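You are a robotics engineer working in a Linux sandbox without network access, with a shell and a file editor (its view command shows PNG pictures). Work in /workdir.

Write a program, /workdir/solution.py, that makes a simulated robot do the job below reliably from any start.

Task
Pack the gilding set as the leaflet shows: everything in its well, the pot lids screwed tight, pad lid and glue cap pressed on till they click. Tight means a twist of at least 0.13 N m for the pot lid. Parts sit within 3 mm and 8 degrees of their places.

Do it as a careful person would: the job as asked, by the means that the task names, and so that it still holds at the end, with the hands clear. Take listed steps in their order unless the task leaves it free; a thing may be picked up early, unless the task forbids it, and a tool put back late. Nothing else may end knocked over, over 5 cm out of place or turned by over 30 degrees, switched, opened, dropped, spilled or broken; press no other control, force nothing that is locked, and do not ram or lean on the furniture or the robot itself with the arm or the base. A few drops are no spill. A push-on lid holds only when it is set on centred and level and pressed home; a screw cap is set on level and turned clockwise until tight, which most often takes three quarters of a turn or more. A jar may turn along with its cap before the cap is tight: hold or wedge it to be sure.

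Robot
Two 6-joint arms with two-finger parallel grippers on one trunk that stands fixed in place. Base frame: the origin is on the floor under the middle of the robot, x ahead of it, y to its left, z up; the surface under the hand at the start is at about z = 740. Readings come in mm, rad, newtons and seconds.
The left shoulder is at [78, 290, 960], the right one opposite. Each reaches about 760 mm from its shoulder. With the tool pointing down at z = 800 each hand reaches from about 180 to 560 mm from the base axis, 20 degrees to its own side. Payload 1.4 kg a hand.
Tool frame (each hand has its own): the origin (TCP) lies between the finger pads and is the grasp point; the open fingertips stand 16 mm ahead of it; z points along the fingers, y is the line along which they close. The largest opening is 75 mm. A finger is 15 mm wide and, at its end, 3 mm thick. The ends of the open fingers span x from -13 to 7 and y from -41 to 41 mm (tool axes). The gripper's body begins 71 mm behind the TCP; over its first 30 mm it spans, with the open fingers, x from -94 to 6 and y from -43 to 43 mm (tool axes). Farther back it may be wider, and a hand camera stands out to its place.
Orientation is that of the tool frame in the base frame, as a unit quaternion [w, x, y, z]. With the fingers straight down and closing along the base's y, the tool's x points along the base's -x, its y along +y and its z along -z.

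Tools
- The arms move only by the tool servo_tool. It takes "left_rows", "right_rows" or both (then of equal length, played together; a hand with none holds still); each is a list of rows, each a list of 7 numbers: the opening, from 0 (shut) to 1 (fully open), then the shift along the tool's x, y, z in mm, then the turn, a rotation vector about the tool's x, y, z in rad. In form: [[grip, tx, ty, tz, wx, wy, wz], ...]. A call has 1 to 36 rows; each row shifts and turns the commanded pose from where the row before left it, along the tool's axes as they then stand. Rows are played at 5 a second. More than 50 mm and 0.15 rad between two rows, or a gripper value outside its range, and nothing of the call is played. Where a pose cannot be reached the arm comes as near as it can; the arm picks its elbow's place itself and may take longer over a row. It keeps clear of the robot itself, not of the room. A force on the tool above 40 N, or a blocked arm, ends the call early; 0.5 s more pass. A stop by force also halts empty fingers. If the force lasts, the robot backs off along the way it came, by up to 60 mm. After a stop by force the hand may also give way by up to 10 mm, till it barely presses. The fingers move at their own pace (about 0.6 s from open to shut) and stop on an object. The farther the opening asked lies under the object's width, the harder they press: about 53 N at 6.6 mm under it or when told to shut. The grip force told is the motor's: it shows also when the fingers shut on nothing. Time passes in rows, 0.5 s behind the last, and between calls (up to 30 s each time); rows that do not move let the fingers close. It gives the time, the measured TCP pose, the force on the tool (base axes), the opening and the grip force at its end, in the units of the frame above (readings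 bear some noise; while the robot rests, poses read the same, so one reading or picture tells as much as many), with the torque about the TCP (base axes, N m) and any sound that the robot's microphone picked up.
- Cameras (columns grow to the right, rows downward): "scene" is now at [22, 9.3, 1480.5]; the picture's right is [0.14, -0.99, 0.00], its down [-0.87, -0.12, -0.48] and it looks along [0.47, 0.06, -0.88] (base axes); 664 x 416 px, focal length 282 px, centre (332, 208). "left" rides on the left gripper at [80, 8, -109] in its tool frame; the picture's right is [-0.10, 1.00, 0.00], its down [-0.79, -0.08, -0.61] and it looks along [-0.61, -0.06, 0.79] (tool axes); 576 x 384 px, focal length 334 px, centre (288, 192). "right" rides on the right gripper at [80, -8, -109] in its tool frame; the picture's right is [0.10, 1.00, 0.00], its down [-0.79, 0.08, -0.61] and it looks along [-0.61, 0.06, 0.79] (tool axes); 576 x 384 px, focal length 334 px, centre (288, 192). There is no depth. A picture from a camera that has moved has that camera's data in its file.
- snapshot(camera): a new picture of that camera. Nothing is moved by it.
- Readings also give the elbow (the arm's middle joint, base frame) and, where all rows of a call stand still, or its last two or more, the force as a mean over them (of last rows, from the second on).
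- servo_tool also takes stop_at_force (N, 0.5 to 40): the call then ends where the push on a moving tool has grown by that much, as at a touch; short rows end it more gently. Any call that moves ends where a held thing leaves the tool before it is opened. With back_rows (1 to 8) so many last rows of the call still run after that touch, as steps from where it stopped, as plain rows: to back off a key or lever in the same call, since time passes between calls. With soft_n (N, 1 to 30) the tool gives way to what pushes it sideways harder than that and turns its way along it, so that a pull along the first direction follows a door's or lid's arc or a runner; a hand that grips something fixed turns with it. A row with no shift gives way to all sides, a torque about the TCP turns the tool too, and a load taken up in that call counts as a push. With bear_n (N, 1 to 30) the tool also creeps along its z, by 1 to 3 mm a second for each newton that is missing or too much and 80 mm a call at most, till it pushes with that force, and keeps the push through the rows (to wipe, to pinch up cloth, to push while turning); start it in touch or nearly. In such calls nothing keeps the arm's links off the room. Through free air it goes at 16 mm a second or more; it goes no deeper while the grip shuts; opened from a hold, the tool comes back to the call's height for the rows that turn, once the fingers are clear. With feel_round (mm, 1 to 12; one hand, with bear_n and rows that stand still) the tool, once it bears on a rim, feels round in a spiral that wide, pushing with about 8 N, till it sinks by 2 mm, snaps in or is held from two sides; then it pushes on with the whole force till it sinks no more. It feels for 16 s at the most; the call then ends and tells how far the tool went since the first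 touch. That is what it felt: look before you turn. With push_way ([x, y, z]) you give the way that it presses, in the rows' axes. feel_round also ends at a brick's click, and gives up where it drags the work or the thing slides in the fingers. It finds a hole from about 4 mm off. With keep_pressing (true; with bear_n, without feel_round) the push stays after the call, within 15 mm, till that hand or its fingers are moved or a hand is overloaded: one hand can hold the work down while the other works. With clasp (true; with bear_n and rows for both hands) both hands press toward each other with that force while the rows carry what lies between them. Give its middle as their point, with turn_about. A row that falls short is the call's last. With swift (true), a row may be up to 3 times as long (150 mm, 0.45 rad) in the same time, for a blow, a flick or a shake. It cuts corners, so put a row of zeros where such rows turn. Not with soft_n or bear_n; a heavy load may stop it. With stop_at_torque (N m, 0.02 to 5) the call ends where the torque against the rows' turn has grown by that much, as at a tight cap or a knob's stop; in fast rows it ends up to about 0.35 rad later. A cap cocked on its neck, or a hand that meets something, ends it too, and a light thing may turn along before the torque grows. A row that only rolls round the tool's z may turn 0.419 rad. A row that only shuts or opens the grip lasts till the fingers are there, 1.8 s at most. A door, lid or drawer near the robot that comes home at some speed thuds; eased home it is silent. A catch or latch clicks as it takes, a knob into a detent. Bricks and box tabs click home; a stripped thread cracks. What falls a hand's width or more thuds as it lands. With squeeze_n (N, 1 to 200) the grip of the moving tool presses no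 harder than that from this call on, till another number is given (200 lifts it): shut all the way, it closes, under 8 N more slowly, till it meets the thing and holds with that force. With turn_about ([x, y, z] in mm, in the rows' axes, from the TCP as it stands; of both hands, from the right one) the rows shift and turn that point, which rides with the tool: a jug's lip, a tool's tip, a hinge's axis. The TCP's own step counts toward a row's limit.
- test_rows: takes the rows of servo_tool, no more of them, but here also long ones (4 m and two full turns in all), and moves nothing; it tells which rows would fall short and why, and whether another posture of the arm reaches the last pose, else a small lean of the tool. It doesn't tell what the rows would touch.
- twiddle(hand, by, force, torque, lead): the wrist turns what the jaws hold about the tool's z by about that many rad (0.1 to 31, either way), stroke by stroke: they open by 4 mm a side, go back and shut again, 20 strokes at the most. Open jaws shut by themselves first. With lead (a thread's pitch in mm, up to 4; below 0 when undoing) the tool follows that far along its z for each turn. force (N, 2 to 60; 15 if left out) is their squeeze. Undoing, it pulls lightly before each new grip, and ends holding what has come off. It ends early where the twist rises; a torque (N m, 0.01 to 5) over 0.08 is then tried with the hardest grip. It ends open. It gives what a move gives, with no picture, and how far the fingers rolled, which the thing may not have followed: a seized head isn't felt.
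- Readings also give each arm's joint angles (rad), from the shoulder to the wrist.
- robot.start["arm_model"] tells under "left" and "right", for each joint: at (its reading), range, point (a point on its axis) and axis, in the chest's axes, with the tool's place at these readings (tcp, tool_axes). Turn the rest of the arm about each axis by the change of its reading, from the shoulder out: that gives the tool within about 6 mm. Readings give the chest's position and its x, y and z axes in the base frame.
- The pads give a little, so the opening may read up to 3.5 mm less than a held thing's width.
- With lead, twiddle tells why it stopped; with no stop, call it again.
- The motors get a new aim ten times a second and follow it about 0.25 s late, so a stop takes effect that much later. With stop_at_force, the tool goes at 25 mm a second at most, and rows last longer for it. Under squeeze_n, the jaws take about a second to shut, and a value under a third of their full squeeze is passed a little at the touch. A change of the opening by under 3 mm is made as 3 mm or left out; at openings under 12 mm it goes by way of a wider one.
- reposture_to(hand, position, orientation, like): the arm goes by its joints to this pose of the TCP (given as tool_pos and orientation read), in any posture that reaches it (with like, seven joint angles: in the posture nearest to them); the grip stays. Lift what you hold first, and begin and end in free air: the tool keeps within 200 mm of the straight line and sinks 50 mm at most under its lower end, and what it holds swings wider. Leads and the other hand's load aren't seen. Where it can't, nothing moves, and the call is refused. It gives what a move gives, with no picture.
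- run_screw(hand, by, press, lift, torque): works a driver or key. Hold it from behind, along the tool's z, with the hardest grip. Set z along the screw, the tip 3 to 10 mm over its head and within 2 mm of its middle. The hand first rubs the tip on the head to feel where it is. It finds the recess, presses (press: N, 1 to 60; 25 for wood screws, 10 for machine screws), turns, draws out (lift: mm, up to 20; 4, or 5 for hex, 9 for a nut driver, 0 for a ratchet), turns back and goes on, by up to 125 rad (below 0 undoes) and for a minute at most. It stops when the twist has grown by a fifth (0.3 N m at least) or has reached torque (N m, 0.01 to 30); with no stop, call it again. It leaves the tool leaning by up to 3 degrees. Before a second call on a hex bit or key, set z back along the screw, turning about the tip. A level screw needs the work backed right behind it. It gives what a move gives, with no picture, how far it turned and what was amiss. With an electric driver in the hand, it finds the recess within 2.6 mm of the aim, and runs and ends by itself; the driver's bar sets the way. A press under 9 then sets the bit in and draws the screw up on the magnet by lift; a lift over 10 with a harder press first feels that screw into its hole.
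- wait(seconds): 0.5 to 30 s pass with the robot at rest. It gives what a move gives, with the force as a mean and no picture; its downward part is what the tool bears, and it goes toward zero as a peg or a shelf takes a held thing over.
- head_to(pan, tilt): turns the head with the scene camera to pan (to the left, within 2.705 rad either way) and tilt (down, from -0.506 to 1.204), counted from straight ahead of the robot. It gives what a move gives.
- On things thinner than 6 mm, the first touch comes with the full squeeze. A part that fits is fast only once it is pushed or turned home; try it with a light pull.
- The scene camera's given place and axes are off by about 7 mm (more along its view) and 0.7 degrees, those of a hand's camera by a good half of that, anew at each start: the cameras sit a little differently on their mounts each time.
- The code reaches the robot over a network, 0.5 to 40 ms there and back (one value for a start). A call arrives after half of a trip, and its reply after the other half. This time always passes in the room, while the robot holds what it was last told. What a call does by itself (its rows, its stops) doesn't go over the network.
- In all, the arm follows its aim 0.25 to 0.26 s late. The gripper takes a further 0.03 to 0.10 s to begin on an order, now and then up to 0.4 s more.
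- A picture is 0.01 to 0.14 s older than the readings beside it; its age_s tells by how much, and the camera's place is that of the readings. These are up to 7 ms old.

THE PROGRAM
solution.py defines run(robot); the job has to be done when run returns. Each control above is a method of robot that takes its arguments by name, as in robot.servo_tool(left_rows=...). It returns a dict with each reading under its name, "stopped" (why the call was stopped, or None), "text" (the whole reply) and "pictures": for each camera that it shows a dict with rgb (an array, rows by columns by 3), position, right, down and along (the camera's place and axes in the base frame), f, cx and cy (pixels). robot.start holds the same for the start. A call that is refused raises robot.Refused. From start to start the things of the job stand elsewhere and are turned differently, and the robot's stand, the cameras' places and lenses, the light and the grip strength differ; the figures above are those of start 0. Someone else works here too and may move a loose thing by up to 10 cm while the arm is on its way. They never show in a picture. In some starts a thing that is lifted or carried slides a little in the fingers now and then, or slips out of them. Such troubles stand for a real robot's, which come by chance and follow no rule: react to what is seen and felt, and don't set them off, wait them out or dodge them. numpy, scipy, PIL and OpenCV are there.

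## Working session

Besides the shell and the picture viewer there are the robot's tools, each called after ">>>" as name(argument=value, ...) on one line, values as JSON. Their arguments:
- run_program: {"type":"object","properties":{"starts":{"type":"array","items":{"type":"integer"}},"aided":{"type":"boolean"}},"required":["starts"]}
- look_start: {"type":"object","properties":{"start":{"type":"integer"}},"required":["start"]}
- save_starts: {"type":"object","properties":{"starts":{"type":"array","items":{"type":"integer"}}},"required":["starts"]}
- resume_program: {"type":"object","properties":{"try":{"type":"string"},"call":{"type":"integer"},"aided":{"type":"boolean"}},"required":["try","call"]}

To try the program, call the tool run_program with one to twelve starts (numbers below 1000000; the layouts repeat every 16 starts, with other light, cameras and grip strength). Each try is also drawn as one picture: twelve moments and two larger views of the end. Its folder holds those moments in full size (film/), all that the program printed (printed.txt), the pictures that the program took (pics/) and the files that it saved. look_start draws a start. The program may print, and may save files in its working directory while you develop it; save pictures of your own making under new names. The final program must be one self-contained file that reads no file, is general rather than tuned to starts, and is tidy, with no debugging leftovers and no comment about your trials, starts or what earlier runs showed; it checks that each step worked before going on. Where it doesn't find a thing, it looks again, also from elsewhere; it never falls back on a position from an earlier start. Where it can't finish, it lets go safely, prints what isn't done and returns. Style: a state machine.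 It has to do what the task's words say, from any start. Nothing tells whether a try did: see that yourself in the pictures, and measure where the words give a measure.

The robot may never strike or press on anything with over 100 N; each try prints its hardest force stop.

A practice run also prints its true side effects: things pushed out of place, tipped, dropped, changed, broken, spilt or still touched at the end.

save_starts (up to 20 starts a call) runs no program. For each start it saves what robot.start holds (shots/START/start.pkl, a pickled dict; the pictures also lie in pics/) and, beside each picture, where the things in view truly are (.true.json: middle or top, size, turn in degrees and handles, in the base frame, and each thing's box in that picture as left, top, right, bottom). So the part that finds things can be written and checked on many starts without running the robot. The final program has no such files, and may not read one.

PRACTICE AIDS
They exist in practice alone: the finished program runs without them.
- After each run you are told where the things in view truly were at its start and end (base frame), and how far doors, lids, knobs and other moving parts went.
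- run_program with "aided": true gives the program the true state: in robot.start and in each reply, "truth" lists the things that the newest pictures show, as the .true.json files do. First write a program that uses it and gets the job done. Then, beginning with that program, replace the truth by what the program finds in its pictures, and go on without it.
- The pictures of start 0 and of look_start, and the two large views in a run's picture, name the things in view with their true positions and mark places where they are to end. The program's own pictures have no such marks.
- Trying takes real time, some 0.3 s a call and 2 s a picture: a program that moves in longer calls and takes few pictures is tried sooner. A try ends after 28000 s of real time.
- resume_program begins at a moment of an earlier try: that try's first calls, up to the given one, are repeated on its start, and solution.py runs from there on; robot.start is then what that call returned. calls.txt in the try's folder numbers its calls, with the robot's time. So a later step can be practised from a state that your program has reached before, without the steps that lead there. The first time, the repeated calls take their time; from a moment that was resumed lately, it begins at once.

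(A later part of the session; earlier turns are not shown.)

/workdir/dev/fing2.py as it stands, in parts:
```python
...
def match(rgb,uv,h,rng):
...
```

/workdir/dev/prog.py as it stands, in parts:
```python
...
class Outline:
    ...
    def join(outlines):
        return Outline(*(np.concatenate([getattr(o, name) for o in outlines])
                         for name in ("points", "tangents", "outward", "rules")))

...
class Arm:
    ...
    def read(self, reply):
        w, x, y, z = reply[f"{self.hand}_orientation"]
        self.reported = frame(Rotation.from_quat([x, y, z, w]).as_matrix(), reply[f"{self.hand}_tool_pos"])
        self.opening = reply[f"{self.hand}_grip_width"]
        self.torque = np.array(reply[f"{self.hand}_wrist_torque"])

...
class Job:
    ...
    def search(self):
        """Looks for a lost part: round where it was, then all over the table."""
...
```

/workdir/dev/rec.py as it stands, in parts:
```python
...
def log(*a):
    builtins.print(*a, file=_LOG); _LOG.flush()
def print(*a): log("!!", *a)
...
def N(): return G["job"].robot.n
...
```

View /workdir/v/a.png

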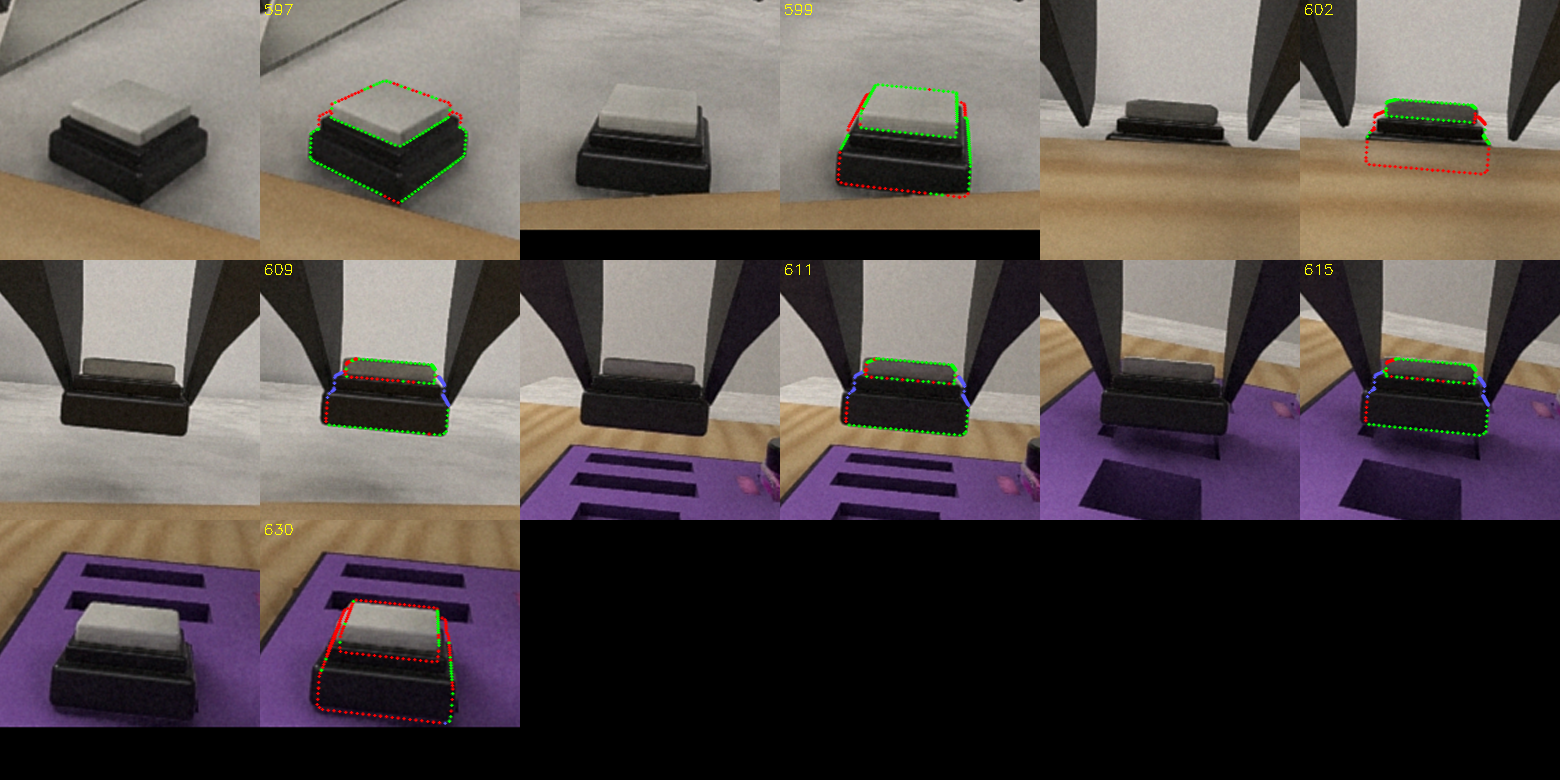

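```bash
cd /workdir/runs; for s in 66 67 75; do echo == $s; L=029_start$s/log.txt; n=$(grep -n '!! pad lid' $L | head -1 | cut -d: -f1); m=$(head -$n $L | grep -n '^COVER' | tail -1 | cut -d: -f1); grep -E "sits pad v" $L | head -2| cut -c1-260; sed -n "$((m-6)),$((n+4))p" $L | cut -c1-190; done
```

```text
== 66
   sits pad v603 drift [ 1.6 -1.8 -0.8 -0.2  0.  -0.1] True [r1.00 e11.7 [-0.6  1.5  0. ] 0] [r1.00 e11.8 [-0.6  1.7 -0.1] 1] [r0.86 e9.5 [-0.2 -0.1  2.4] 8] [r0.48 e4.1 [0.5 5.1 5.3] 3] est-true [ 0.8 -0.8  0.5] tilt 0/0 yaw 90/180
   plan left final True w 35/50 pitch -0 z 19 to [450.6 155.7 772.6] margins 5.4 9.6
PICK [714] t1178 real1563 pad lid onto the pad
   keep pad lid v717 drift [2.1 0.4 0.3 0.3 0.1 0. ] True r1.07 est-true [ 0.3 -0.4  1.4] tilt 1/0 yaw -59/31
   keep pad lid v721 drift [ 1.  -0.4  0.   0.3  0.1 -0.3] True r1.11 est-true [ 0.4 -0.2  1.3] tilt 0/0 yaw -59/31
   gripped 34.7 off plan [ 1.1 -0.   0.4  0.   0.2  0. ]
   watch pad lid v728 drift [ 0.4 -1.1 -0.6  0.2  0.1 -0.4] s1.03 n119 moved [ 0.1  0.   0.1  0.  -0.3 -0.1] est-true [ 0.2 -0.1  1.5] tilt 1/1 yaw -59/31
COVER [728] t1201 real1578 pad lid onto the pad
   watch pad lid v730 drift [ 0.2 -0.6 -0.3  0.1  0.5 -0.2] s1.00 n115 moved [-0.  -0.1 -0.   0.   0.1 -0.1] est-true [0.2 0.  1.2] tilt 1/1 yaw -1/89
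   watch pad lid v732 drift [ 0.4 -0.7 -0.1  0.   0.4 -0.1] s1.01 n118 moved [ 0.   0.   0.  -0.  -0.   0.1] est-true [1.  0.3 1.3] tilt 0/0 yaw 0/90
   watch pad lid v734 drift [ 0.7 -0.6  0.2  0.1  0.4 -0. ] s1.00 n116 moved [ 0.  -0.   0.   0.   0.1  0.1] est-true [0.7 0.5 1.4] tilt 0/0 yaw 0/90
     push [737] [-0.  -0.  -0.3] err [ 0.2 -0.2  8.   0.   0.2  0.3] F [-1.4  1.   0.4] T [0.02 0.02 0.01] w 34.7
     push [738] [-0.  -0.  -0.7] err [ 1.  -1.7  5.3 -0.1  0.3 -0.1] F [ 1.4 -0.7  0.3] T [-0.02  0.01  0.04] w 34.7
     push [739] [-0.  -0.  -2.5] err [ 0.7 -2.3  4.6 -0.3  0.3 -0.2] F [2.3 0.6 4.8] T [0.07 0.04 0.02] w 34.7
PRESS [739] t1215 real1599 pad lid onto the pad
     push [740] [-0. -0. -5.] err [ 0.4 -2.3  4.2 -0.3  0.4 -0.1] F [-2.1  1.3  3.5] T [ 0.07 -0.04  0.02] w 34.7
     push [741] [-0. -0. -8.] err [ 0.1 -2.9  3.7 -0.3  0.9 -0.1] F [-1.3  0.5  7.4] T [ 0.05 -0.03  0.01] w 34.7
     push [742] [ -0.  -0. -11.] err [-0.1 -3.   3.  -0.3  1.  -0.2] F [-1.1  0.5  9.6] T [ 0.08 -0.01  0.  ] w 34.7
     push [743] [ -0.  -0. -14.] err [-0.1 -3.   2.7 -0.1  1.3 -0.3] F [-1.9  0.3 11.6] T [ 0.11 -0.01  0.  ] w 34.7
     push [744] [ -0.  -0. -17.] err [-0.6 -3.3  1.8 -0.1  1.6 -0.3] F [-0.5 -0.3 16.4] T [0.06 0.03 0.05] w 34.3
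     push [745] [ -0.  -0. -20.] err [-0.7 -3.4  1.3 -0.2  1.8 -0.5] F [ 0.1 -0.7 19.3] T [0.13 0.02 0.02] w 34.3
     push [746] [ -0.  -0. -23.] err [-1.1 -3.   0.4 -0.1  1.8 -0.5] F [ 1.1 -1.4 22.2] T [0.08 0.07 0.02] w 34.3
     push [747] [ -0.  -0. -26.] err [-1.4 -3.  -0.3 -0.1  2.2 -0.5] F [ 0.3 -0.7 24.5] T [0.11 0.03 0.  ] w 34.3
     push [748] [ -0.  -0. -29.] err [-2.8 -2.4 -1.6 -0.   2.5 -0.5] F [-0.5  1.  27.9] T [0.15 0.03 0.06] w 34.3
     push [749] [ -0.  -0. -32.] err [-4.8 -2.1 -5.6 -0.   3.2 -0.7] F [ 0.  -0.4 28.4] T [ 0.12 -0.01  0.03] w 34.3
     push [750] [-0. -0. -1.] err [ 1.1 -2.3  4.4  0.2  1.9 -0.6] F [ 3.4 -1.6  3.9] T [ 0.    0.11 -0.06] w 34.3
     push [751] [-0.  -0.  -0.4] err [ 2.1 -3.2  7.4  0.3  2.  -0.7] F [-3.4  1.9 -1.5] T [-0.02 -0.05  0.04] w 34.3
!! pad lid onto the pad: no click
CHOOSE [753] t1235 real1650 pad lid onto the pad
INSPECT [753] t1235 real1650 pad lid onto the pad
   again pad lid v755 drift [ 0.5  0.1  1.   0.1  0.2 -0.1] r0.70 moved 12 est-true [-1.  -4.4 -9. ] tilt 1/10 yaw -1/89
   again pad lid v757 drift [ 0.3 -1.1  0.4 -0.  -0.2 -0.1] r0.56 moved 5 est-true [-0.5  0.3 -8.9] tilt 1/10 yaw -2/89
== 67
   sits pad v573 drift [-0.7 -0.9 -0.1  0.1  0.1  0.1] True [r0.83 e8.8 [0.1 0.4 0.1] 1] [r0.78 e8.7 [0.  2.4 3.7] 3] [r0.86 e9.5 [0.  2.1 3.4] 10] [r0.44 e3.8 [ 0.  -0.9  4.5] 2] est-true [-0.2 -0.8  0.5] tilt 0/0 yaw -90/0
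   plan right final True w 35/50 pitch 30 z 20 to [451.   98.8 772.6] margins 12.4 4.2
PICK [657] t1098 real1488 pad lid onto the pad
   keep pad lid v659 drift [-0.3 -2.5  0.3  0.1 -0.1  0.1] True r1.03 est-true [-0.4 -3.5  0. ] tilt 1/0 yaw -14/-104
   keep pad lid v662 drift [ 0.2 -3.8  0.3 -0.1 -0.   0.2] True r1.11 est-true [-0.  -4.2  0. ] tilt 0/0 yaw -14/-104
   gripped 34.4 off plan [-1.6  0.  -0.5 -0.  -0.  -0. ]
   watch pad lid v665 drift [-0.1 -3.9 -0.2 -0.  -0.   0.2] s1.01 n111 moved [ 0.3  0.1  0.2 -0.   0.4  0.1] est-true [-0.  -3.3 -0.9] tilt 1/1 yaw -14/-104
COVER [665] t1108 real1497 pad lid onto the pad
   watch pad lid v667 drift [ 0.7 -0.4  0.   0.   0.1 -0.2] s1.03 n113 moved [-0.  -0.  -0.   0.  -0.1  0. ] est-true [-0.2  1.  -0.6] tilt 0/0 yaw -0/-90
   watch pad lid v669 drift [ 1.1 -0.2  0.1  0.1  0.1 -0.2] s0.98 n110 moved [-0. -0. -0.  0. -0.  0.] est-true [-0.6  1.1 -0.7] tilt 0/0 yaw -0/-90
   watch pad lid v671 drift [ 0.7 -0.2 -0.2  0.   0.1 -0.2] s1.03 n113 moved [ 0.   0.  -0.  -0.   0.1  0. ] est-true [ 0.   1.4 -0.4] tilt 1/1 yaw 0/-89
     push [674] [-0.  -0.  -0.3] err [-0.1 -0.7  8.1 -0.4 -0.   0.1] F [-0.5 -0.2  2.1] T [-0.04  0.01 -0.02] w 34.4
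     push [675] [-0.  -0.  -0.7] err [-0.3 -2.5  3.6 -0.3  0.   0. ] F [-1.4 -0.8 -1.4] T [ 0.03 -0.02  0.05] w 34.4
     push [676] [-0.  -0.  -2.5] err [-0.9 -3.   2.5 -0.4  0.1  0. ] F [1.3 1.6 2.8] T [-0.05  0.02  0.01] w 34.4
PRESS [676] t1122 real1517 pad lid onto the pad
     push [677] [-0. -0. -5.] err [-1.1 -3.8  1.9 -0.5  0.   0. ] F [-1.6 -1.3  3.8] T [ 0.08 -0.02  0.04] w 34.4
     push [678] [-0. -0. -8.] err [-1.3 -4.4  0.9 -0.6 -0.1  0. ] F [2.6 1.6 7. ] T [ 0.06 -0.04 -0.02] w 34.4
     push [679] [ -0.  -0. -11.] err [-1.6 -5.8  0.1 -0.7 -0.2  0.1] F [-0.4 -1.3  9.5] T [ 0.09 -0.03 -0.01] w 34.4
     push [680] [ -0.  -0. -14.] err [-2.5 -6.9 -1.3 -0.7 -0.3  0.2] F [-4.9 -3.  13.9] T [ 0.1  -0.03 -0.05] w 34.4
     push [681] [ -0.  -0. -17.] err [-2.8 -7.4 -2.2 -0.7 -0.3  0.2] F [ 0.5  1.3 16.8] T [ 0.07  0.02 -0.01] w 34.2
     push [682] [ -0.  -0. -20.] err [-3.3 -7.8 -3.3 -0.8 -0.2  0.3] F [ 0.1  0.3 19.5] T [ 0.11 -0.01 -0.03] w 34.2
     push [683] [-0. -0. -1.] err [-1.  -3.8  2.8  0.3 -0.8  0.5] F [-1.9 -0.4  1. ] T [0.02 0.01 0.01] w 34.2
     push [684] [-0.  -0.  -0.4] err [-0.4 -3.7  3.5  0.3 -0.9  0.4] F [ 0.1 -0.1  0.3] T [ 0.   -0.02 -0.04] w 34.2
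!! pad lid onto the pad: no click
CHOOSE [686] t1139 real1543 pad lid onto the pad
INSPECT [686] t1139 real1543 pad lid onto the pad
   again pad lid v689 drift [0.2 1.  0.2 0.  0.2 0.1] r0.68 moved 3 est-true [-1.2  0.3 -1.8] tilt 7/9 yaw 4/-89
   again pad lid v691 drift [-0.3 -0.4  0.3 -0.1 -0.4 -0.1] r1.01 moved 2 est-true [-1.   0.  -0.2] tilt 10/9 yaw -0/-89
== 75
   sits pad v650 drift [ 0.3 -0.9 -0.4  0.   0.  -0. ] True [r1.00 e11.6 [0.  0.8 0.1] 0] [r0.95 e10.8 [ 0.2 -0.5  1.2] 0] [r0.89 e9.9 [0.5 0.9 3.1] 1] [r0.33 e2.3 [0.3 3.  6.4] 9] est-true [-0.2 -0.8  0.5] tilt 0/0 yaw 90/0
   plan right final True w 35/50 pitch 30 z 20 to [389.6 145.6 772.6] margins 13.6 3.8
PICK [711] t1195 real1591 pad lid onto the pad
   keep pad lid v713 drift [ 0.9  1.8 -0.8 -0.  -0.3  0.1] True r1.07 est-true [ 0.3 -0.5 -0.1] tilt 0/0 yaw 25/115
   keep pad lid v716 drift [ 0.9  1.4 -0.8 -0.  -0.3  0. ] True r1.10 est-true [ 0.2 -0.3 -0.3] tilt 0/0 yaw 25/115
   gripped 34.2 off plan [-1.7  0.  -0.6 -0.   0.   0. ]
   watch pad lid v719 drift [ 1.   1.3 -1.3 -0.1 -0.2  0. ] s1.06 n115 moved [ 0.1  0.1  0.1  0.  -0.1  0.2] est-true [ 0.9  0.1 -0.8] tilt 0/1 yaw 25/115
COVER [719] t1208 real1603 pad lid onto the pad
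   watch pad lid v721 drift [ 0.1 -0.2  0.1  0.  -0.  -0. ] s1.06 n115 moved [-0.  -0.  -0.  -0.   0.1 -0. ] est-true [ 0.  -0.5  0.8] tilt 0/0 yaw 90/180
   watch pad lid v723 drift [ 1.1 -1.   0.1  0.  -0.  -0.1] s1.04 n112 moved [-0.   0.  -0.   0.   0.1  0.1] est-true [ 0.3 -0.4  0. ] tilt 0/0 yaw 90/-180
   watch pad lid v725 drift [ 0.8 -0.3  0.1  0.1 -0.  -0. ] s1.04 n112 moved [-0.   0.  -0.   0.   0.   0.1] est-true [-0.6 -0.9 -0. ] tilt 0/0 yaw 90/-180
     push [728] [-0.  -0.  -0.3] err [ 0.3 -0.4  5.1 -0.3  0.2 -0.2] F [2.5 2.7 0.2] T [-0.06  0.03 -0.02] w 34.2
     push [729] [-0.  -0.  -0.7] err [ 2.7 -0.1  4.7 -0.3  0.  -0.4] F [3.4 4.8 1.2] T [-0.02  0.    0.01] w 34.2
     push [730] [-0.  -0.  -2.5] err [ 1.9 -0.2  3.4 -0.1 -0.  -0.3] F [-6.7 -7.2  3.4] T [ 0.04 -0.12  0.01] w 34.2
PRESS [730] t1223 real1629 pad lid onto the pad
     push [731] [-0. -0. -5.] err [ 2.6 -0.4  3.  -0.1 -0.1 -0.5] F [1.4 1.3 6.2] T [-0.03 -0.02  0.02] w 34.2
     push [732] [-0. -0. -8.] err [ 3.  -1.2  2.1 -0.4 -0.1 -0.8] F [1.7 0.3 9. ] T [ 0.   -0.02  0.04] w 34.2
     push [733] [ -0.  -0. -11.] err [ 3.1 -1.4  1.1 -0.9  0.3 -1. ] F [-1.4 -1.5 11.3] T [ 0.03 -0.02  0.02] w 34.2
     push [734] [ -0.  -0. -14.] err [ 3.2 -1.5  0.4 -1.4  0.6 -0.9] F [-0.9  1.1 14.6] T [0.02 0.02 0.01] w 34.2
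     push [735] [ -0.  -0. -17.] err [ 3.2 -1.8 -0.3 -1.8  0.9 -0.9] F [ 2.3  3.6 17.8] T [-0.09 -0.1   0.01] w 34.2
     push [736] [ -0.  -0. -20.] err [ 2.2 -2.8 -1.6 -2.2  1.2 -1. ] F [-1.6 -2.1 20.6] T [ 0.13 -0.04  0.05] w 34.0
     push [737] [ -0.  -0. -23.] err [ 1.3 -4.7 -4.2 -2.6  1.5 -1.1] F [-2.9 -2.3 23.4] T [ 0.13 -0.11  0.05] w 34.0
     push [738] [ -0.  -0. -26.] err [ 0.7 -5.9 -7.  -3.   1.8 -1.2] F [ 0.9  0.5 27. ] T [ 0.21 -0.08  0.06] w 34.0
     push [739] [-0. -0. -1.] err [ 4.   1.1  3.6 -1.2  1.1 -1.2] F [4.8 5.3 3.5] T [-0.02 -0.01  0.04] w 34.0
     push [740] [-0.  -0.  -0.4] err [ 3.5  1.6  4.6 -1.1  1.3 -1.2] F [1.9 1.3 0.3] T [ 0.04 -0.03  0.04] w 34.0
!! pad lid onto the pad: no click
CHOOSE [742] t1243 real1678 pad lid onto the pad
INSPECT [742] t1243 real1678 pad lid onto the pad
   again pad lid v745 drift [-0.2  0.2  0.4 -0.1  0.2  0.2] r1.05 moved 2 est-true [0.2 0.6 0.2] tilt 2/2 yaw 89/179
   plan left final True w 35/50 pitch -10 z 20 to [389.6 145.6 772.6] margins 4.2 7.2
```

```bash
cd /workdir/runs; python - <<'EOF'
import re,glob
for L in sorted(glob.glob('029*/log.txt'))+['026_start19/log.txt','026_start33/log.txt']:
    lines=open(L).read().split('\n'); on=False; out=[]
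    for i,l in enumerate(lines):
        if re.match(r'[A-Z_]+ \[',l):
            if l.startswith('COVER') and 'pad lid' in l: on=True; out=[]; last=''
            elif l.startswith('PRESS') and on: out.append('| PRESS')
            elif on: 
                on=False; print(L[:11],last,' '.join(out[:14]),'...',' '.join(out[-4:]) if len(out)>14 else ''); print()
        elif on:
            m=re.match(r'\s+push \[\d+\] \[(.*?)\] err \[(.*?)\]',l)
            if m: e=m[2].split(); out.append(f'{-float(m[1].split()[2]):.1f}N({e[0]},{e[1]},{e[2]})')
            if 'watch' in l: last=re.search(r'est-true (\[.*?\])',l); last=last[1] if last else ''
            if 'heard' in l: out.append('CLICK')
            if l.startswith('!!'): out.append('FAIL')
EOF
```

```text
029_start64 [-0.5  1.1 -0.6] 0.3N(-1.,-2.1,3.1) 0.7N(0.9,-1.9,0.9) 2.5N(-0.3,-2.2,-0.2) | PRESS 5.0N(-0.2,-2.3,-1.4) 8.0N(0.6,-3.3,-2.8) CLICK 11.0N(0.4,-4.2,-4.5) 1.0N(1.1,-2.1,-0.4) 0.4N(1.,-1.8,-0.2) ... 

029_start65 [-1.3  0.6 -0.3] 0.3N(0.3,0.6,5.8) 0.7N(-0.6,-0.3,1.6) 2.5N(-0.6,-1.2,1.) | PRESS 5.0N(-0.9,-0.9,0.4) 8.0N(-1.3,-1.3,-0.4) 11.0N(-1.6,-1.5,-1.4) 14.0N(-1.8,-1.9,-2.3) 17.0N(-2.5,-1.5,-3.1) CLICK 20.0N(-3.3,-2.3,-4.7) 1.0N(-1.,-0.4,0.6) 0.4N(-0.7,0.,0.6) ... 

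029_start66 [0.7 0.5 1.4] 0.3N(0.2,-0.2,8.) 0.7N(1.,-1.7,5.3) 2.5N(0.7,-2.3,4.6) | PRESS 5.0N(0.4,-2.3,4.2) 8.0N(0.1,-2.9,3.7) 11.0N(-0.1,-3.,3.) 14.0N(-0.1,-3.,2.7) 17.0N(-0.6,-3.3,1.8) 20.0N(-0.7,-3.4,1.3) 23.0N(-1.1,-3.,0.4) 26.0N(-1.4,-3.,-0.3) 29.0N(-2.8,-2.4,-1.6) 32.0N(-4.8,-2.1,-5.6) ... 32.0N(-4.8,-2.1,-5.6) 1.0N(1.1,-2.3,4.4) 0.4N(2.1,-3.2,7.4) FAIL

029_start66 [-1.   0.8  0.7] 0.3N(-2.4,-0.,7.4) 0.7N(-2.4,-0.1,7.3) 0.7N(-1.2,-0.1,3.4) 2.5N(-1.6,-0.7,2.1) | PRESS 5.0N(-1.2,-1.1,1.7) 8.0N(-1.7,-1.1,0.9) 11.0N(-2.,-1.7,0.3) 14.0N(-1.7,-2.,-0.6) 17.0N(-2.7,-2.6,-1.) 20.0N(-2.8,-3.1,-1.7) 23.0N(-3.2,-2.9,-2.3) 26.0N(-5.,-2.2,-3.9) CLICK ... CLICK 29.0N(-5.5,-2.8,-4.8) 1.0N(-2.7,-1.5,1.) 0.4N(-1.9,-0.9,1.8)

029_start67 [ 0.   1.4 -0.4] 0.3N(-0.1,-0.7,8.1) 0.7N(-0.3,-2.5,3.6) 2.5N(-0.9,-3.,2.5) | PRESS 5.0N(-1.1,-3.8,1.9) 8.0N(-1.3,-4.4,0.9) 11.0N(-1.6,-5.8,0.1) 14.0N(-2.5,-6.9,-1.3) 17.0N(-2.8,-7.4,-2.2) 20.0N(-3.3,-7.8,-3.3) 1.0N(-1.,-3.8,2.8) 0.4N(-0.4,-3.7,3.5) FAIL ... 

029_start67 [-0.8  2.2  0.5] 0.3N(-0.5,-0.2,9.3) 0.7N(-0.7,0.3,4.2) 2.5N(-0.7,0.7,1.8) | PRESS 5.0N(-0.3,1.,1.3) 8.0N(-0.2,1.3,0.5) 11.0N(-0.2,1.3,0.1) 14.0N(-0.1,1.4,-0.5) 17.0N(-0.3,1.2,-1.1) CLICK 20.0N(-0.1,1.2,-1.9) 1.0N(1.,0.8,1.1) 0.4N(1.1,0.5,2.8) ... 

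029_start68 [ 0.4 -0.8 -0.1] 0.3N(1.3,-0.9,9.3) 0.7N(-0.2,-1.3,5.4) 2.5N(-0.2,-1.3,3.7) | PRESS 5.0N(-0.4,-0.8,3.1) 8.0N(-0.5,-1.5,3.) 11.0N(-0.6,-1.5,2.6) CLICK 14.0N(-1.4,-1.9,-1.3) 1.0N(-0.2,-1.6,0.3) 0.4N(-0.,-1.6,0.7) ... 

029_start69 [ 0.1 -1.5 -2. ] 0.3N(2.1,0.2,11.) 0.7N(1.4,1.9,11.) 0.7N(0.4,3.4,10.9) 0.7N(0.4,3.7,10.7) 0.7N(1.4,3.2,10.5) 2.5N(1.1,3.5,10.1) -0.0N(-1.7,4.1,14.5) 0.3N(1.7,-0.6,11.8) 0.7N(2.5,-1.4,11.6) 0.7N(3.,-2.3,11.7) 0.7N(2.7,-1.9,11.4) 0.7N(4.,-5.9,8.4) 2.5N(3.,-4.7,7.2) -0.0N(-2.7,-2.6,13.3) ... 32.0N(-7.,2.7,-12.8) 1.0N(-0.7,2.,-0.) 0.4N(-0.4,3.,1.8) FAIL

029_start69 [ 0.2  0.8 -2.6] 0.3N(2.5,1.,8.3) 0.7N(0.1,2.3,3.2) 2.5N(0.6,2.1,1.5) | PRESS 5.0N(0.5,3.9,0.5) 8.0N(-0.5,4.6,-0.6) 11.0N(-2.1,4.8,-4.2) 14.0N(-2.2,4.7,-5.7) 17.0N(-2.4,4.7,-6.8) 20.0N(-3.,5.1,-7.7) 23.0N(-4.7,5.3,-9.3) 1.0N(-0.4,2.1,-1.5) 0.4N(0.1,3.3,0.9) FAIL ... 

029_start69 [ 0.  -1.4 -1.3] 0.3N(0.4,0.3,5.3) 0.7N(0.2,1.2,3.3) 2.5N(0.1,1.4,2.3) | PRESS 5.0N(0.5,1.7,1.6) 8.0N(-0.1,1.4,0.6) 11.0N(0.1,1.2,-0.4) 14.0N(-0.6,1.1,-1.1) 17.0N(-0.7,1.1,-2.3) CLICK FAIL ... 

029_start69 [-0.1 -2.2 -2.5] 0.3N(-0.3,1.2,4.5) 0.7N(-0.,0.8,2.8) 2.5N(0.4,1.,1.8) | PRESS 5.0N(0.3,1.6,1.1) 8.0N(-0.3,1.4,-0.6) 11.0N(-0.4,0.3,-2.8) 14.0N(-0.9,-0.4,-5.7) 17.0N(-1.3,-0.8,-6.6) 20.0N(-1.5,-1.1,-7.3) 23.0N(-3.6,-0.4,-9.4) 26.0N(-4.4,-0.5,-10.4) 29.0N(-6.3,0.3,-15.2) 1.0N(-0.,-1.,-3.4) ... 29.0N(-6.3,0.3,-15.2) 1.0N(-0.,-1.,-3.4) 0.4N(0.4,-0.8,-2.3) FAIL

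029_start69 [ 0.3 -0.4 -0.3] 0.3N(-0.2,-0.6,9.3) 0.7N(-2.1,1.,5.7) 0.7N(-1.9,2.2,7.2) 0.7N(-3.,0.8,4.8) 2.5N(-2.1,1.5,4.6) | PRESS 5.0N(-2.7,1.5,4.4) 8.0N(-3.2,2.1,3.1) 11.0N(-3.9,2.5,2.) 14.0N(-5.,2.9,1.5) 17.0N(-5.5,3.,0.4) 20.0N(-5.9,3.1,-0.2) 23.0N(-7.3,3.4,-1.7) 1.0N(-4.6,2.3,4.6) ... 23.0N(-7.3,3.4,-1.7) 1.0N(-4.6,2.3,4.6) 0.4N(-4.9,2.8,5.2) FAIL

029_start69 [ 0.3 -0.2 -1.3] 0.3N(-0.1,0.5,6.9) 0.7N(-0.1,0.7,2.5) 2.5N(0.3,-0.2,-0.9) | PRESS 5.0N(-0.2,-0.4,-2.4) 8.0N(-0.1,-0.9,-3.7) 11.0N(0.1,-1.9,-4.6) 14.0N(-0.6,-2.5,-5.3) 17.0N(-0.5,-2.7,-6.3) 20.0N(-1.1,-2.7,-7.1) 23.0N(-0.9,-3.5,-8.1) 26.0N(-2.6,-2.3,-9.6) 29.0N(-3.,-2.5,-11.) 32.0N(-4.6,-2.2,-15.5) ... 32.0N(-4.6,-2.2,-15.5) 1.0N(0.6,-0.8,-2.4) 0.4N(0.5,0.3,-0.5) FAIL

029_start69 [ 0.3 -0.9 -0.8] 0.3N(-2.1,1.7,6.3) 0.7N(1.7,0.3,3.8) 2.5N(0.6,1.6,3.3) | PRESS 5.0N(0.7,2.1,2.6) 8.0N(0.1,2.,1.6) 11.0N(-1.,2.,0.1) 14.0N(-1.3,1.5,-2.7) 17.0N(-1.9,1.2,-4.7) 20.0N(-2.5,0.4,-5.7) 23.0N(-4.2,0.6,-7.3) 26.0N(-5.2,1.4,-8.9) 1.0N(-0.,-1.8,-0.8) 0.4N(0.3,-1.8,-0.1) ... 26.0N(-5.2,1.4,-8.9) 1.0N(-0.,-1.8,-0.8) 0.4N(0.3,-1.8,-0.1) FAIL

029_start69 [ 1.2  0.9 -1.4] 0.3N(0.7,0.5,7.1) 0.7N(-0.,1.,4.6) 2.5N(0.6,1.1,3.4) | PRESS 5.0N(0.1,1.6,3.) 8.0N(0.,1.9,1.9) 11.0N(-0.3,2.2,1.4) 14.0N(-0.6,2.2,0.2) 17.0N(-1.,2.2,-0.9) 20.0N(-1.2,2.4,-1.8) 23.0N(-2.4,2.6,-3.8) 26.0N(-3.4,2.5,-5.4) 29.0N(-3.7,2.3,-6.9) 32.0N(-5.3,2.4,-11.8) ... 1.0N(-0.2,1.3,0.8) 0.4N(1.1,1.2,3.4) FAIL FAIL

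029_start70 [-0.  -0.  -0.3] 0.3N(0.2,0.8,10.6) 0.7N(0.,-0.1,6.9) 0.7N(1.8,-0.4,7.9) 0.7N(0.8,-2.5,7.5) 0.7N(1.8,-1.9,6.8) 2.5N(0.5,-2.7,4.4) | PRESS 5.0N(0.5,-3.6,3.3) 8.0N(0.2,-3.9,2.5) 11.0N(-0.,-4.7,1.7) 14.0N(-0.6,-5.,1.) 17.0N(-1.,-6.,0.2) 20.0N(-1.1,-6.2,-0.4) 23.0N(-2.6,-7.6,-2.9) ... 23.0N(-2.6,-7.6,-2.9) CLICK 1.0N(-0.3,-2.5,1.3) 0.4N(-0.7,-1.8,0.7)

029_start72 [-1.2 -0.7  0.1] 0.3N(-0.2,-0.2,7.1) 0.7N(-0.1,0.9,2.9) 2.5N(-0.9,1.3,0.9) | PRESS 5.0N(-0.9,1.1,0.5) 8.0N(-1.1,1.1,0.) 11.0N(-0.9,1.6,-0.5) CLICK 14.0N(-0.7,2.2,-1.4) 1.0N(0.1,0.2,-0.1) 0.4N(0.1,-0.1,0.) ... 

029_start75 [-0.6 -0.9 -0. ] 0.3N(0.3,-0.4,5.1) 0.7N(2.7,-0.1,4.7) 2.5N(1.9,-0.2,3.4) | PRESS 5.0N(2.6,-0.4,3.) 8.0N(3.,-1.2,2.1) 11.0N(3.1,-1.4,1.1) 14.0N(3.2,-1.5,0.4) 17.0N(3.2,-1.8,-0.3) 20.0N(2.2,-2.8,-1.6) 23.0N(1.3,-4.7,-4.2) 26.0N(0.7,-5.9,-7.) 1.0N(4.,1.1,3.6) 0.4N(3.5,1.6,4.6) ... 26.0N(0.7,-5.9,-7.) 1.0N(4.,1.1,3.6) 0.4N(3.5,1.6,4.6) FAIL

029_start75 [-0.2 -0.1 -0.5] 0.3N(0.8,-0.6,5.4) 0.7N(-0.7,-0.6,1.9) 2.5N(0.3,-0.1,0.9) | PRESS 5.0N(1.1,0.,0.3) 8.0N(1.7,0.,-0.5) 11.0N(1.6,-0.6,-1.1) CLICK 14.0N(1.4,-0.4,-2.2) 1.0N(0.6,-0.9,0.1) 0.4N(0.3,-1.,0.5) ... 

029_start77 [-0.8  0.2 -0.1] 0.3N(-2.1,-0.7,3.8) 0.7N(0.4,-0.7,3.2) 2.5N(-0.1,-0.2,3.1) | PRESS 5.0N(-0.4,-0.5,2.1) 8.0N(-1.2,-0.5,1.2) 11.0N(-1.9,-1.,0.) 14.0N(-2.6,-2.3,-1.2) 17.0N(-3.4,-2.9,-2.) CLICK 20.0N(-5.8,-4.1,-7.1) 1.0N(-1.2,-1.2,-0.8) 0.4N(-0.8,-0.8,-0.3) ... 

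026_start19 [-0.9 -0.9 -0.4] 0.3N(-1.,-0.7,4.5) 0.7N(-0.1,0.2,4.5) 2.5N(-0.7,-0.4,3.4) | PRESS 5.0N(-0.9,-0.7,2.8) 8.0N(-0.8,-2.,1.4) CLICK 11.0N(-1.1,-3.5,-2.4) 1.0N(-0.3,-1.1,0.9) 0.4N(-0.3,-0.7,1.5) ... 

026_start33 [0.  0.4 0.1] 0.3N(-1.2,-0.1,7.) 0.7N(1.5,-0.9,4.2) 2.5N(1.1,-0.8,3.5) | PRESS 5.0N(0.7,-1.3,2.9) 8.0N(-0.2,-1.4,2.) CLICK 11.0N(-1.7,-1.3,-2.) 1.0N(0.6,-1.4,0.2) 0.4N(1.2,-1.3,0.6) ... 
```

```bash
cd /workdir/runs; L=029_start66/log.txt; n=$(grep -n 'INSPECT.*dropper into' $L | tail -1 | cut -d: -f1); sed -n "$n,\$p" $L | grep -v "^CHOOSE" | cut -c1-200 | head -110
```

```text
INSPECT [1107] t1892 real2390 dropper into its well
   again dropper v1109 drift [-0.1  0.8 -0.1  0.2 -0.1  0. ] r1.06 moved 0 est-true [ 1.7 -0.3  0.2] tilt 0/0 yaw 3/146
   plan right final True w 24/39 pitch 38 z 38 to [451.6  29.2 756. ] margins 3.2 12.6
PICK [1109] t1898 real2395 dropper into its well
   keep dropper v1111 drift [-0.3 -0.  -0.3  0.1  0.   0.1] True r1.08 est-true [ 1.3 -2.1  0.3] tilt 0/0 yaw 5/146
   keep dropper v1114 drift [-0.4 -0.4  0.2  0.1  0.  -0. ] True r1.02 est-true [ 1.2 -1.1  0.9] tilt 1/0 yaw 5/146
   gripped 23.0 off plan [-1.4 -0.  -1.6  0.1  0.2  0.2]
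   watch dropper v1118 drift [ 0.2 -0.7 -0.6  0.   0.1 -0. ] s0.79 n91 moved [ 0.1  0.1  0.  -0.   0.6  0. ] est-true [2.  0.1 0.1] tilt 2/1 yaw 5/147
INSERT [1118] t1908 real2405 dropper into its well
   watch dropper v1120 drift [-0.5  0.7 -0.9  0.  -0.1 -0. ] s0.92 n105 moved [ 0.1  0.1  0.   0.   0.3 -0. ] est-true [ 2.1  0.5 -0.3] tilt 1/1 yaw -30/112
   watch dropper v1122 drift [-0.9  2.  -0.4  0.   0.   0.2] s0.93 n106 moved [ 0.   0.  -0.   0.   0.2 -0. ] est-true [ 1.9  0.  -0.5] tilt 8/6 yaw -30/112
   watch dropper v1124 drift [-0.5  1.4 -0.3  0.1  0.   0.1] s0.90 n103 moved [ 0.   0.   0.   0.   0.3 -0. ] est-true [ 2.4  0.3 -1.2] tilt 9/7 yaw -31/112
     push [1125] [-0.  -0.  -0.7] err [-3.8 -0.6  8.1 -2.2  8.9 -0.2] F [-4.8 -3.3  0.8] T [ 0.01 -0.09 -0.04] w 23.0
     push [1126] [ 1.2  0.3 -0.7] err [ 1.6 -0.8  5.8 -2.2  8.5 -0.2] F [0.5 0.7 0.4] T [-0.02  0.07  0.  ] w 23.0
     push [1127] [ 0.8  0.2 -1. ] err [ 0.9 -0.1 -0.2  0.   0.4 -0.1] F [-0.2  0.7  3.2] T [-0.02  0.11  0.01] w 23.0
     push [1128] [-0. -0. -3.] err [-0.  -0.3 -0.5 -0.1  0.3  0. ] F [-0.9 -0.8  2. ] T [0.05 0.02 0.  ] w 23.0
     push [1129] [-0.  -0.  -0.4] err [ 0.9  0.1  0.  -0.1  0.1  0. ] F [-1.1 -2.   2.6] T [0.06 0.01 0.  ] w 23.0
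CHECK [1131] t1926 real2444 dropper into its well
   sits dropper v1132 drift [-0.4  1.  -0.7  0.   0.   0.2] True [r1.28 e14.5 [ 1.1 -0.2  0.1] 0] [r1.28 e14.5 [ 0.5 -0.2  0.4] 1] [r0.68 e5.6 [-0.4 -0.2  2.5] 3] [r0.30 e2.3 [-0.4 -0.1 10. ] 2] est-t
INSPECT [1132] t1926 real2445 cap onto the dropper
   again cap v1134 drift [-2.6 -0.1  0.   0.3 -0.3  0.2] r1.04 moved 3 
   plan right final True w 16/31 pitch -45 z 21 to [451.6  29.2 798. ] margins 4.7 6.7
PICK [1139] t1947 real2463 cap onto the dropper
   keep cap v1142 drift [ 1.4 -0.4 -1.2  0.  -0.1 -0.1] True r1.02 
   keep cap v1145 drift [-0.3 -0.6 -1.8  0.  -0.1 -0. ] True r0.80 est-true [ 0.  -5.8 -0.1] tilt 90/90 yaw 19/-161
   gripped 15.2 off plan [ 0.5 -0.  -1.1  0.   0.3 -0. ]
   watch cap v1149 drift [ 0.5 -0.7 -2.2  0.  -0.1 -0.1] s0.90 n19 moved [-0.1 -0.2 -0.   0.   0.1  0. ] est-true [-0.2 -5.2 -0.1] tilt 90/90 yaw 19/-160
COVER [1149] t1968 real2479 cap onto the dropper
   watch cap v1151 drift [ 0.4 -0.3 -1.  -0.1 -0.3 -0.3] s0.95 n20 moved [0. 0. 0. 0. 0. 0.] 
   watch cap v1153 drift [ 0.1  0.6 -0.9 -0.  -0.3 -0.2] s1.00 n33 moved [ 1.5  0.   0.8 -0.  10.5 -0. ] 
   watch cap v1155 drift [-0.6  1.1 -0.9 -0.1 -0.   0. ] s0.97 n32 moved [ 0.   0.1  0.  -0.   0.2 -0. ] 
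     push [1158] [-0.  -0.  -0.3] err [-0.1  1.1 19.6  0.5 -0.1 -0.1] F [-1.4 -1.8 -0.2] T [-0.02  0.05  0.02] w 15.2
     push [1159] [-0.  -0.  -0.7] err [ 0.6 -0.5  9.2  0.4 -0.2 -0.4] F [0.3 0.1 0.3] T [-0.01  0.   -0.03] w 15.2
     push [1160] [-0.  -0.  -0.7] err [ 0.9 -0.2  9.2  0.5 -0.5 -0.4] F [ 3.9  5.9 -0.1] T [-0.05  0.05  0.  ] w 15.2
     push [1161] [-0.  -0.  -0.7] err [ 1.4 -1.   8.2  0.5 -0.2 -0.5] F [-2.8 -3.9  0.6] T [-0.02 -0.02 -0.03] w 15.2
     push [1162] [-0.  -0.  -0.7] err [ 1.5 -2.7  6.7  0.3 -0.2 -0.6] F [-1.3 -3.5  0.1] T [ 0.03 -0.03  0.07] w 15.2
     push [1163] [-0.  -0.  -2.5] err [ 0.9 -1.7  6.   0.5 -0.3 -0.5] F [-0.3 -1.5  1.2] T [ 0.03 -0.02  0.04] w 15.2
     push [1164] [0. 0. 0.] err [ 1.2 -1.3 28.1  0.3 -0.2 -0.6] F [ 0.8 -0.7 -0.8] T [ 0.04 -0.04 -0.03] w 15.2
   watch cap v1165 drift [ 0.2  0.1 -0.7 -0.1 -0.1 -0.2] s1.00 n34 moved [-0.2  0.   1.6 -0.   4.3  0. ] 
   watch cap v1166 drift [ 0.2 -0.  -0.7 -0.1 -0.1 -0.2] s1.00 n33 moved [ 0. -0.  0. -0.  0. -0.] 
   watch cap v1168 drift [-0.9  1.9 -0.9 -0.  -0.   0. ] s1.00 n33 moved [ 0.  -0.   0.  -0.   0.1  0. ] 
   watch cap v1170 drift [-0.4  1.9 -0.4  0.   0.   0. ] s1.00 n33 moved [-0. -0. -0. -0.  0.  0.] 
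     push [1173] [-0.  -0.  -0.3] err [ 1.   1.7 19.1  0.3 -0.2  0.1] F [ 0.4 -0.2  1.6] T [-0.03  0.03 -0.04] w 15.2
     push [1174] [-0.  -0.  -0.7] err [ 4.6  0.3 15.6 -0.5 -1.6  0.1] F [3.2 4.9 2.2] T [-0.02  0.02  0.  ] w 15.2
     push [1175] [-0.  -0.  -0.7] err [ 4.1 -0.7 14.9 -0.6 -1.6 -0.2] F [-1.5 -1.3  2.6] T [-0.01 -0.02 -0.01] w 15.2
     push [1176] [-0.  -0.  -0.7] err [ 5.9 -2.6 13.4 -0.9 -2.  -0.2] F [-0.1  1.4  2. ] T [-0.08  0.02 -0.01] w 15.2
     push [1177] [-0.  -0.  -0.7] err [ 8.7 -1.  12.4 -0.4 -2.2 -0.1] F [2.  0.1 1.5] T [-0.04 -0.06  0.  ] w 15.2
     push [1178] [-0.  -0.  -2.5] err [ 8.6  0.  11.2 -0.2 -2.  -0. ] F [1.5 0.8 4.6] T [-0.07  0.01  0.02] w 15.2
     push [1179] [0. 0. 0.] err [ 2.7 -2.7 24.7 -0.9 -0.3  0. ] F [ 5.3  7.  -2.2] T [-0.04 -0.05  0.04] w 15.2
   watch cap v1180 drift [ 0.5 -0.1 -1.3 -0.2  0.  -0.1] s1.03 n34 moved [-0.   0.1 -0.   0.   0.1  0. ] 
   watch cap v1181 drift [ 0.4  0.2 -1.1 -0.1 -0.  -0.1] s1.00 n34 moved [-0.  0. -0.  0. -0.  0.] 
   watch cap v1183 drift [ 0.4  0.5 -0.6 -0.1  0.  -0.1] s1.00 n34 moved [ 0. -0.  0.  0. -0.  0.] 
   watch cap v1185 drift [ 0.3  0.6 -0.6 -0.   0.  -0.1] s0.94 n32 moved [0.  0.1 0.  0.  0.  0. ] 
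     push [1189] [-0.  -0.  -0.3] err [ 0.7  0.6 18.6  0.1 -0.4 -0.2] F [-1.4 -2.1  1.7] T [0.01 0.07 0.01] w 15.2
     push [1190] [-0.  -0.  -0.7] err [ 5.9 -0.2 13.3 -0.6 -1.8 -0.1] F [ 0.4 -1.4  1.6] T [-0.01  0.01 -0.03] w 15.2
     push [1191] [-0.  -0.  -0.7] err [ 7.6 -1.6 12.8 -0.7 -1.8 -0.3] F [0.5 0.1 1.4] T [-0.07 -0.01 -0.01] w 15.2
     push [1192] [-0.  -0.  -0.7] err [ 7.5 -1.3 12.7 -0.7 -1.9 -0.2] F [-1.3 -4.2  1.8] T [-0.02 -0.06 -0.02] w 15.2
     push [1193] [-0.  -0.  -0.7] err [ 9.  -2.1 12.1 -0.7 -2.2 -0.3] F [-1.  -4.9  3.3] T [-0.03 -0.01  0.07] w 15.2
     push [1194] [-0.  -0.  -2.5] err [ 8.5 -0.6 11.2 -0.4 -1.9 -0.1] F [1.5 0.3 3.8] T [-0.07  0.03 -0.02] w 15.2
     push [1195] [0. 0. 0.] err [ 4.5 -2.9 24.6 -1.3 -0.6 -0.4] F [ 2.2  3.5 -2.1] T [-0.06 -0.09 -0.02] w 15.2
   watch cap v1196 drift [-0.   0.9 -1.1 -0.1  0.  -0. ] s0.97 n33 moved [-0.  -0.1 -0.  -0.  -0.1 -0. ] 
!! COVER: the cap does not go on
RECOVER [1196] t2053 real2700 cap onto the dropper
   watch cap v1200 drift [ 0.  -0.1 -1.6  0.   0.  -0. ] s1.03 n34 moved [ 0.  -0.1  0.  -0.   0.  -0. ] est-true [ 0.  -3.5 -2.5] tilt 90/105 yaw 19/160
  [1201 2062.7] servo_tool {} STOP: stopped in row 6 (right hand): the arm was blocked (hand on something outside); the commanded pose is now the measured one | stops so far: 1 / stopped in row 6 (rig
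!! RECOVER: stopped in row 6 (right hand): the arm was blocked (hand on something outside); the commanded pose is now the measured one
RECOVER [1201] t2063 real2717 cap onto the dropper
  [1202 2064.2] servo_tool {} STOP: None | stops so far: 1
  [1203 2065.3] servo_tool {'squeeze_n': 200} STOP: None | heard: thud / stops so far: 1
  [1204 2066.9] servo_tool {} STOP: None | stops so far: 1
  [1205 2067.6] reposture_to {'hand': 'right', 'position': [258.30000000000007, -81.30000000000003, 850.4], 'orientation': [-0.30514849087000295, 0.6763291141905639, -0.5012439145110539, -0.4452166506
INSPECT [1205] t2068 real2725 cap onto the dropper
  [1206 2072.6] servo_tool {} STOP: None | stops so far: 1
   again cap v1207 drift [-1.8 -1.4  1.1  0.  -0.2 -0.1] None 
  [1208 2078.0] servo_tool {} STOP: None | stops so far: 1
   again cap v1209 drift [ 1.5  0.  -0.5 -0.  -0.1 -0.1] None est-true [ -64.9 -274.   780.5] tilt 90/90 yaw 19/128
  [1210 2086.2] servo_tool {} STOP: None | stops so far: 1
  [1211 2087.7] servo_tool {} STOP: None | stops so far: 1
   again cap v1212 drift [-0.1  2.2 -0.   0.4 -0.4  0.1] None est-true [ -64.9 -274.   780.5] tilt 90/90 yaw 19/128
SEARCH [1212] t2088 real2741 cap onto the dropper
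  [1213 2089.2] servo_tool {'squeeze_n': 200} STOP: None | stops so far: 1
  [1214 2097.0] servo_tool {} STOP: None | stops so far: 1
  [1215 2098.1] servo_tool {} STOP: None | stops so far: 1
  [1217 2102.2] servo_tool {} STOP: None | stops so far: 1
  [1219 2105.0] servo_tool {} STOP: None | stops so far: 1
  [1221 2108.5] servo_tool {} STOP: None | stops so far: 1
   adopted [] missing ['cap']
  [1223 2109.6] servo_tool {'squeeze_n': 200} STOP: None | stops so far: 1
  [1224 2112.8] servo_tool {} STOP: None | stops so far: 1
  [1226 2115.4] servo_tool {} STOP: None | stops so far: 1
  [1228 2117.8] servo_tool {} STOP: None | stops so far: 1
  [1230 2122.7] servo_tool {} STOP: None | stops so far: 1
  [1232 2126.1] servo_tool {} STOP: None | stops so far: 1
  [1234 2129.2] servo_tool {} STOP: None | stops so far: 1
  [1236 2137.2] servo_tool {} STOP: None | stops so far: 1
  [1237 2137.9] servo_tool {} STOP: None | stops so far: 1
  [1239 2142.6] servo_tool {} STOP: None | stops so far: 1
  [1240 2144.0] servo_tool {'squeeze_n': 200} STOP: None | stops so far: 1
  [1241 2148.8] servo_tool {} STOP: None | stops so far: 1
  [1243 2155.2] servo_tool {} STOP: None | stops so far: 1
  [1245 2159.1] servo_tool {} STOP: None | stops so far: 1
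  [1247 2162.7] servo_tool {} STOP: None | stops so far: 1
  [1249 2167.2] servo_tool {} STOP: None | stops so far: 1
  [1251 2169.6] servo_tool {} STOP: None | stops so far: 1
  [1253 2173.7] servo_tool {} STOP: None | stops so far: 1
   adopted [] missing ['cap']
  [1255 2174.8] servo_tool {'squeeze_n': 200} STOP: None | stops so far: 1
  [1256 2178.8] servo_tool {} STOP: None | stops so far: 1
  [1258 2183.2] servo_tool {} STOP: None | stops so far: 1
  [1260 2185.9] servo_tool {} STOP: None | stops so far: 1
```

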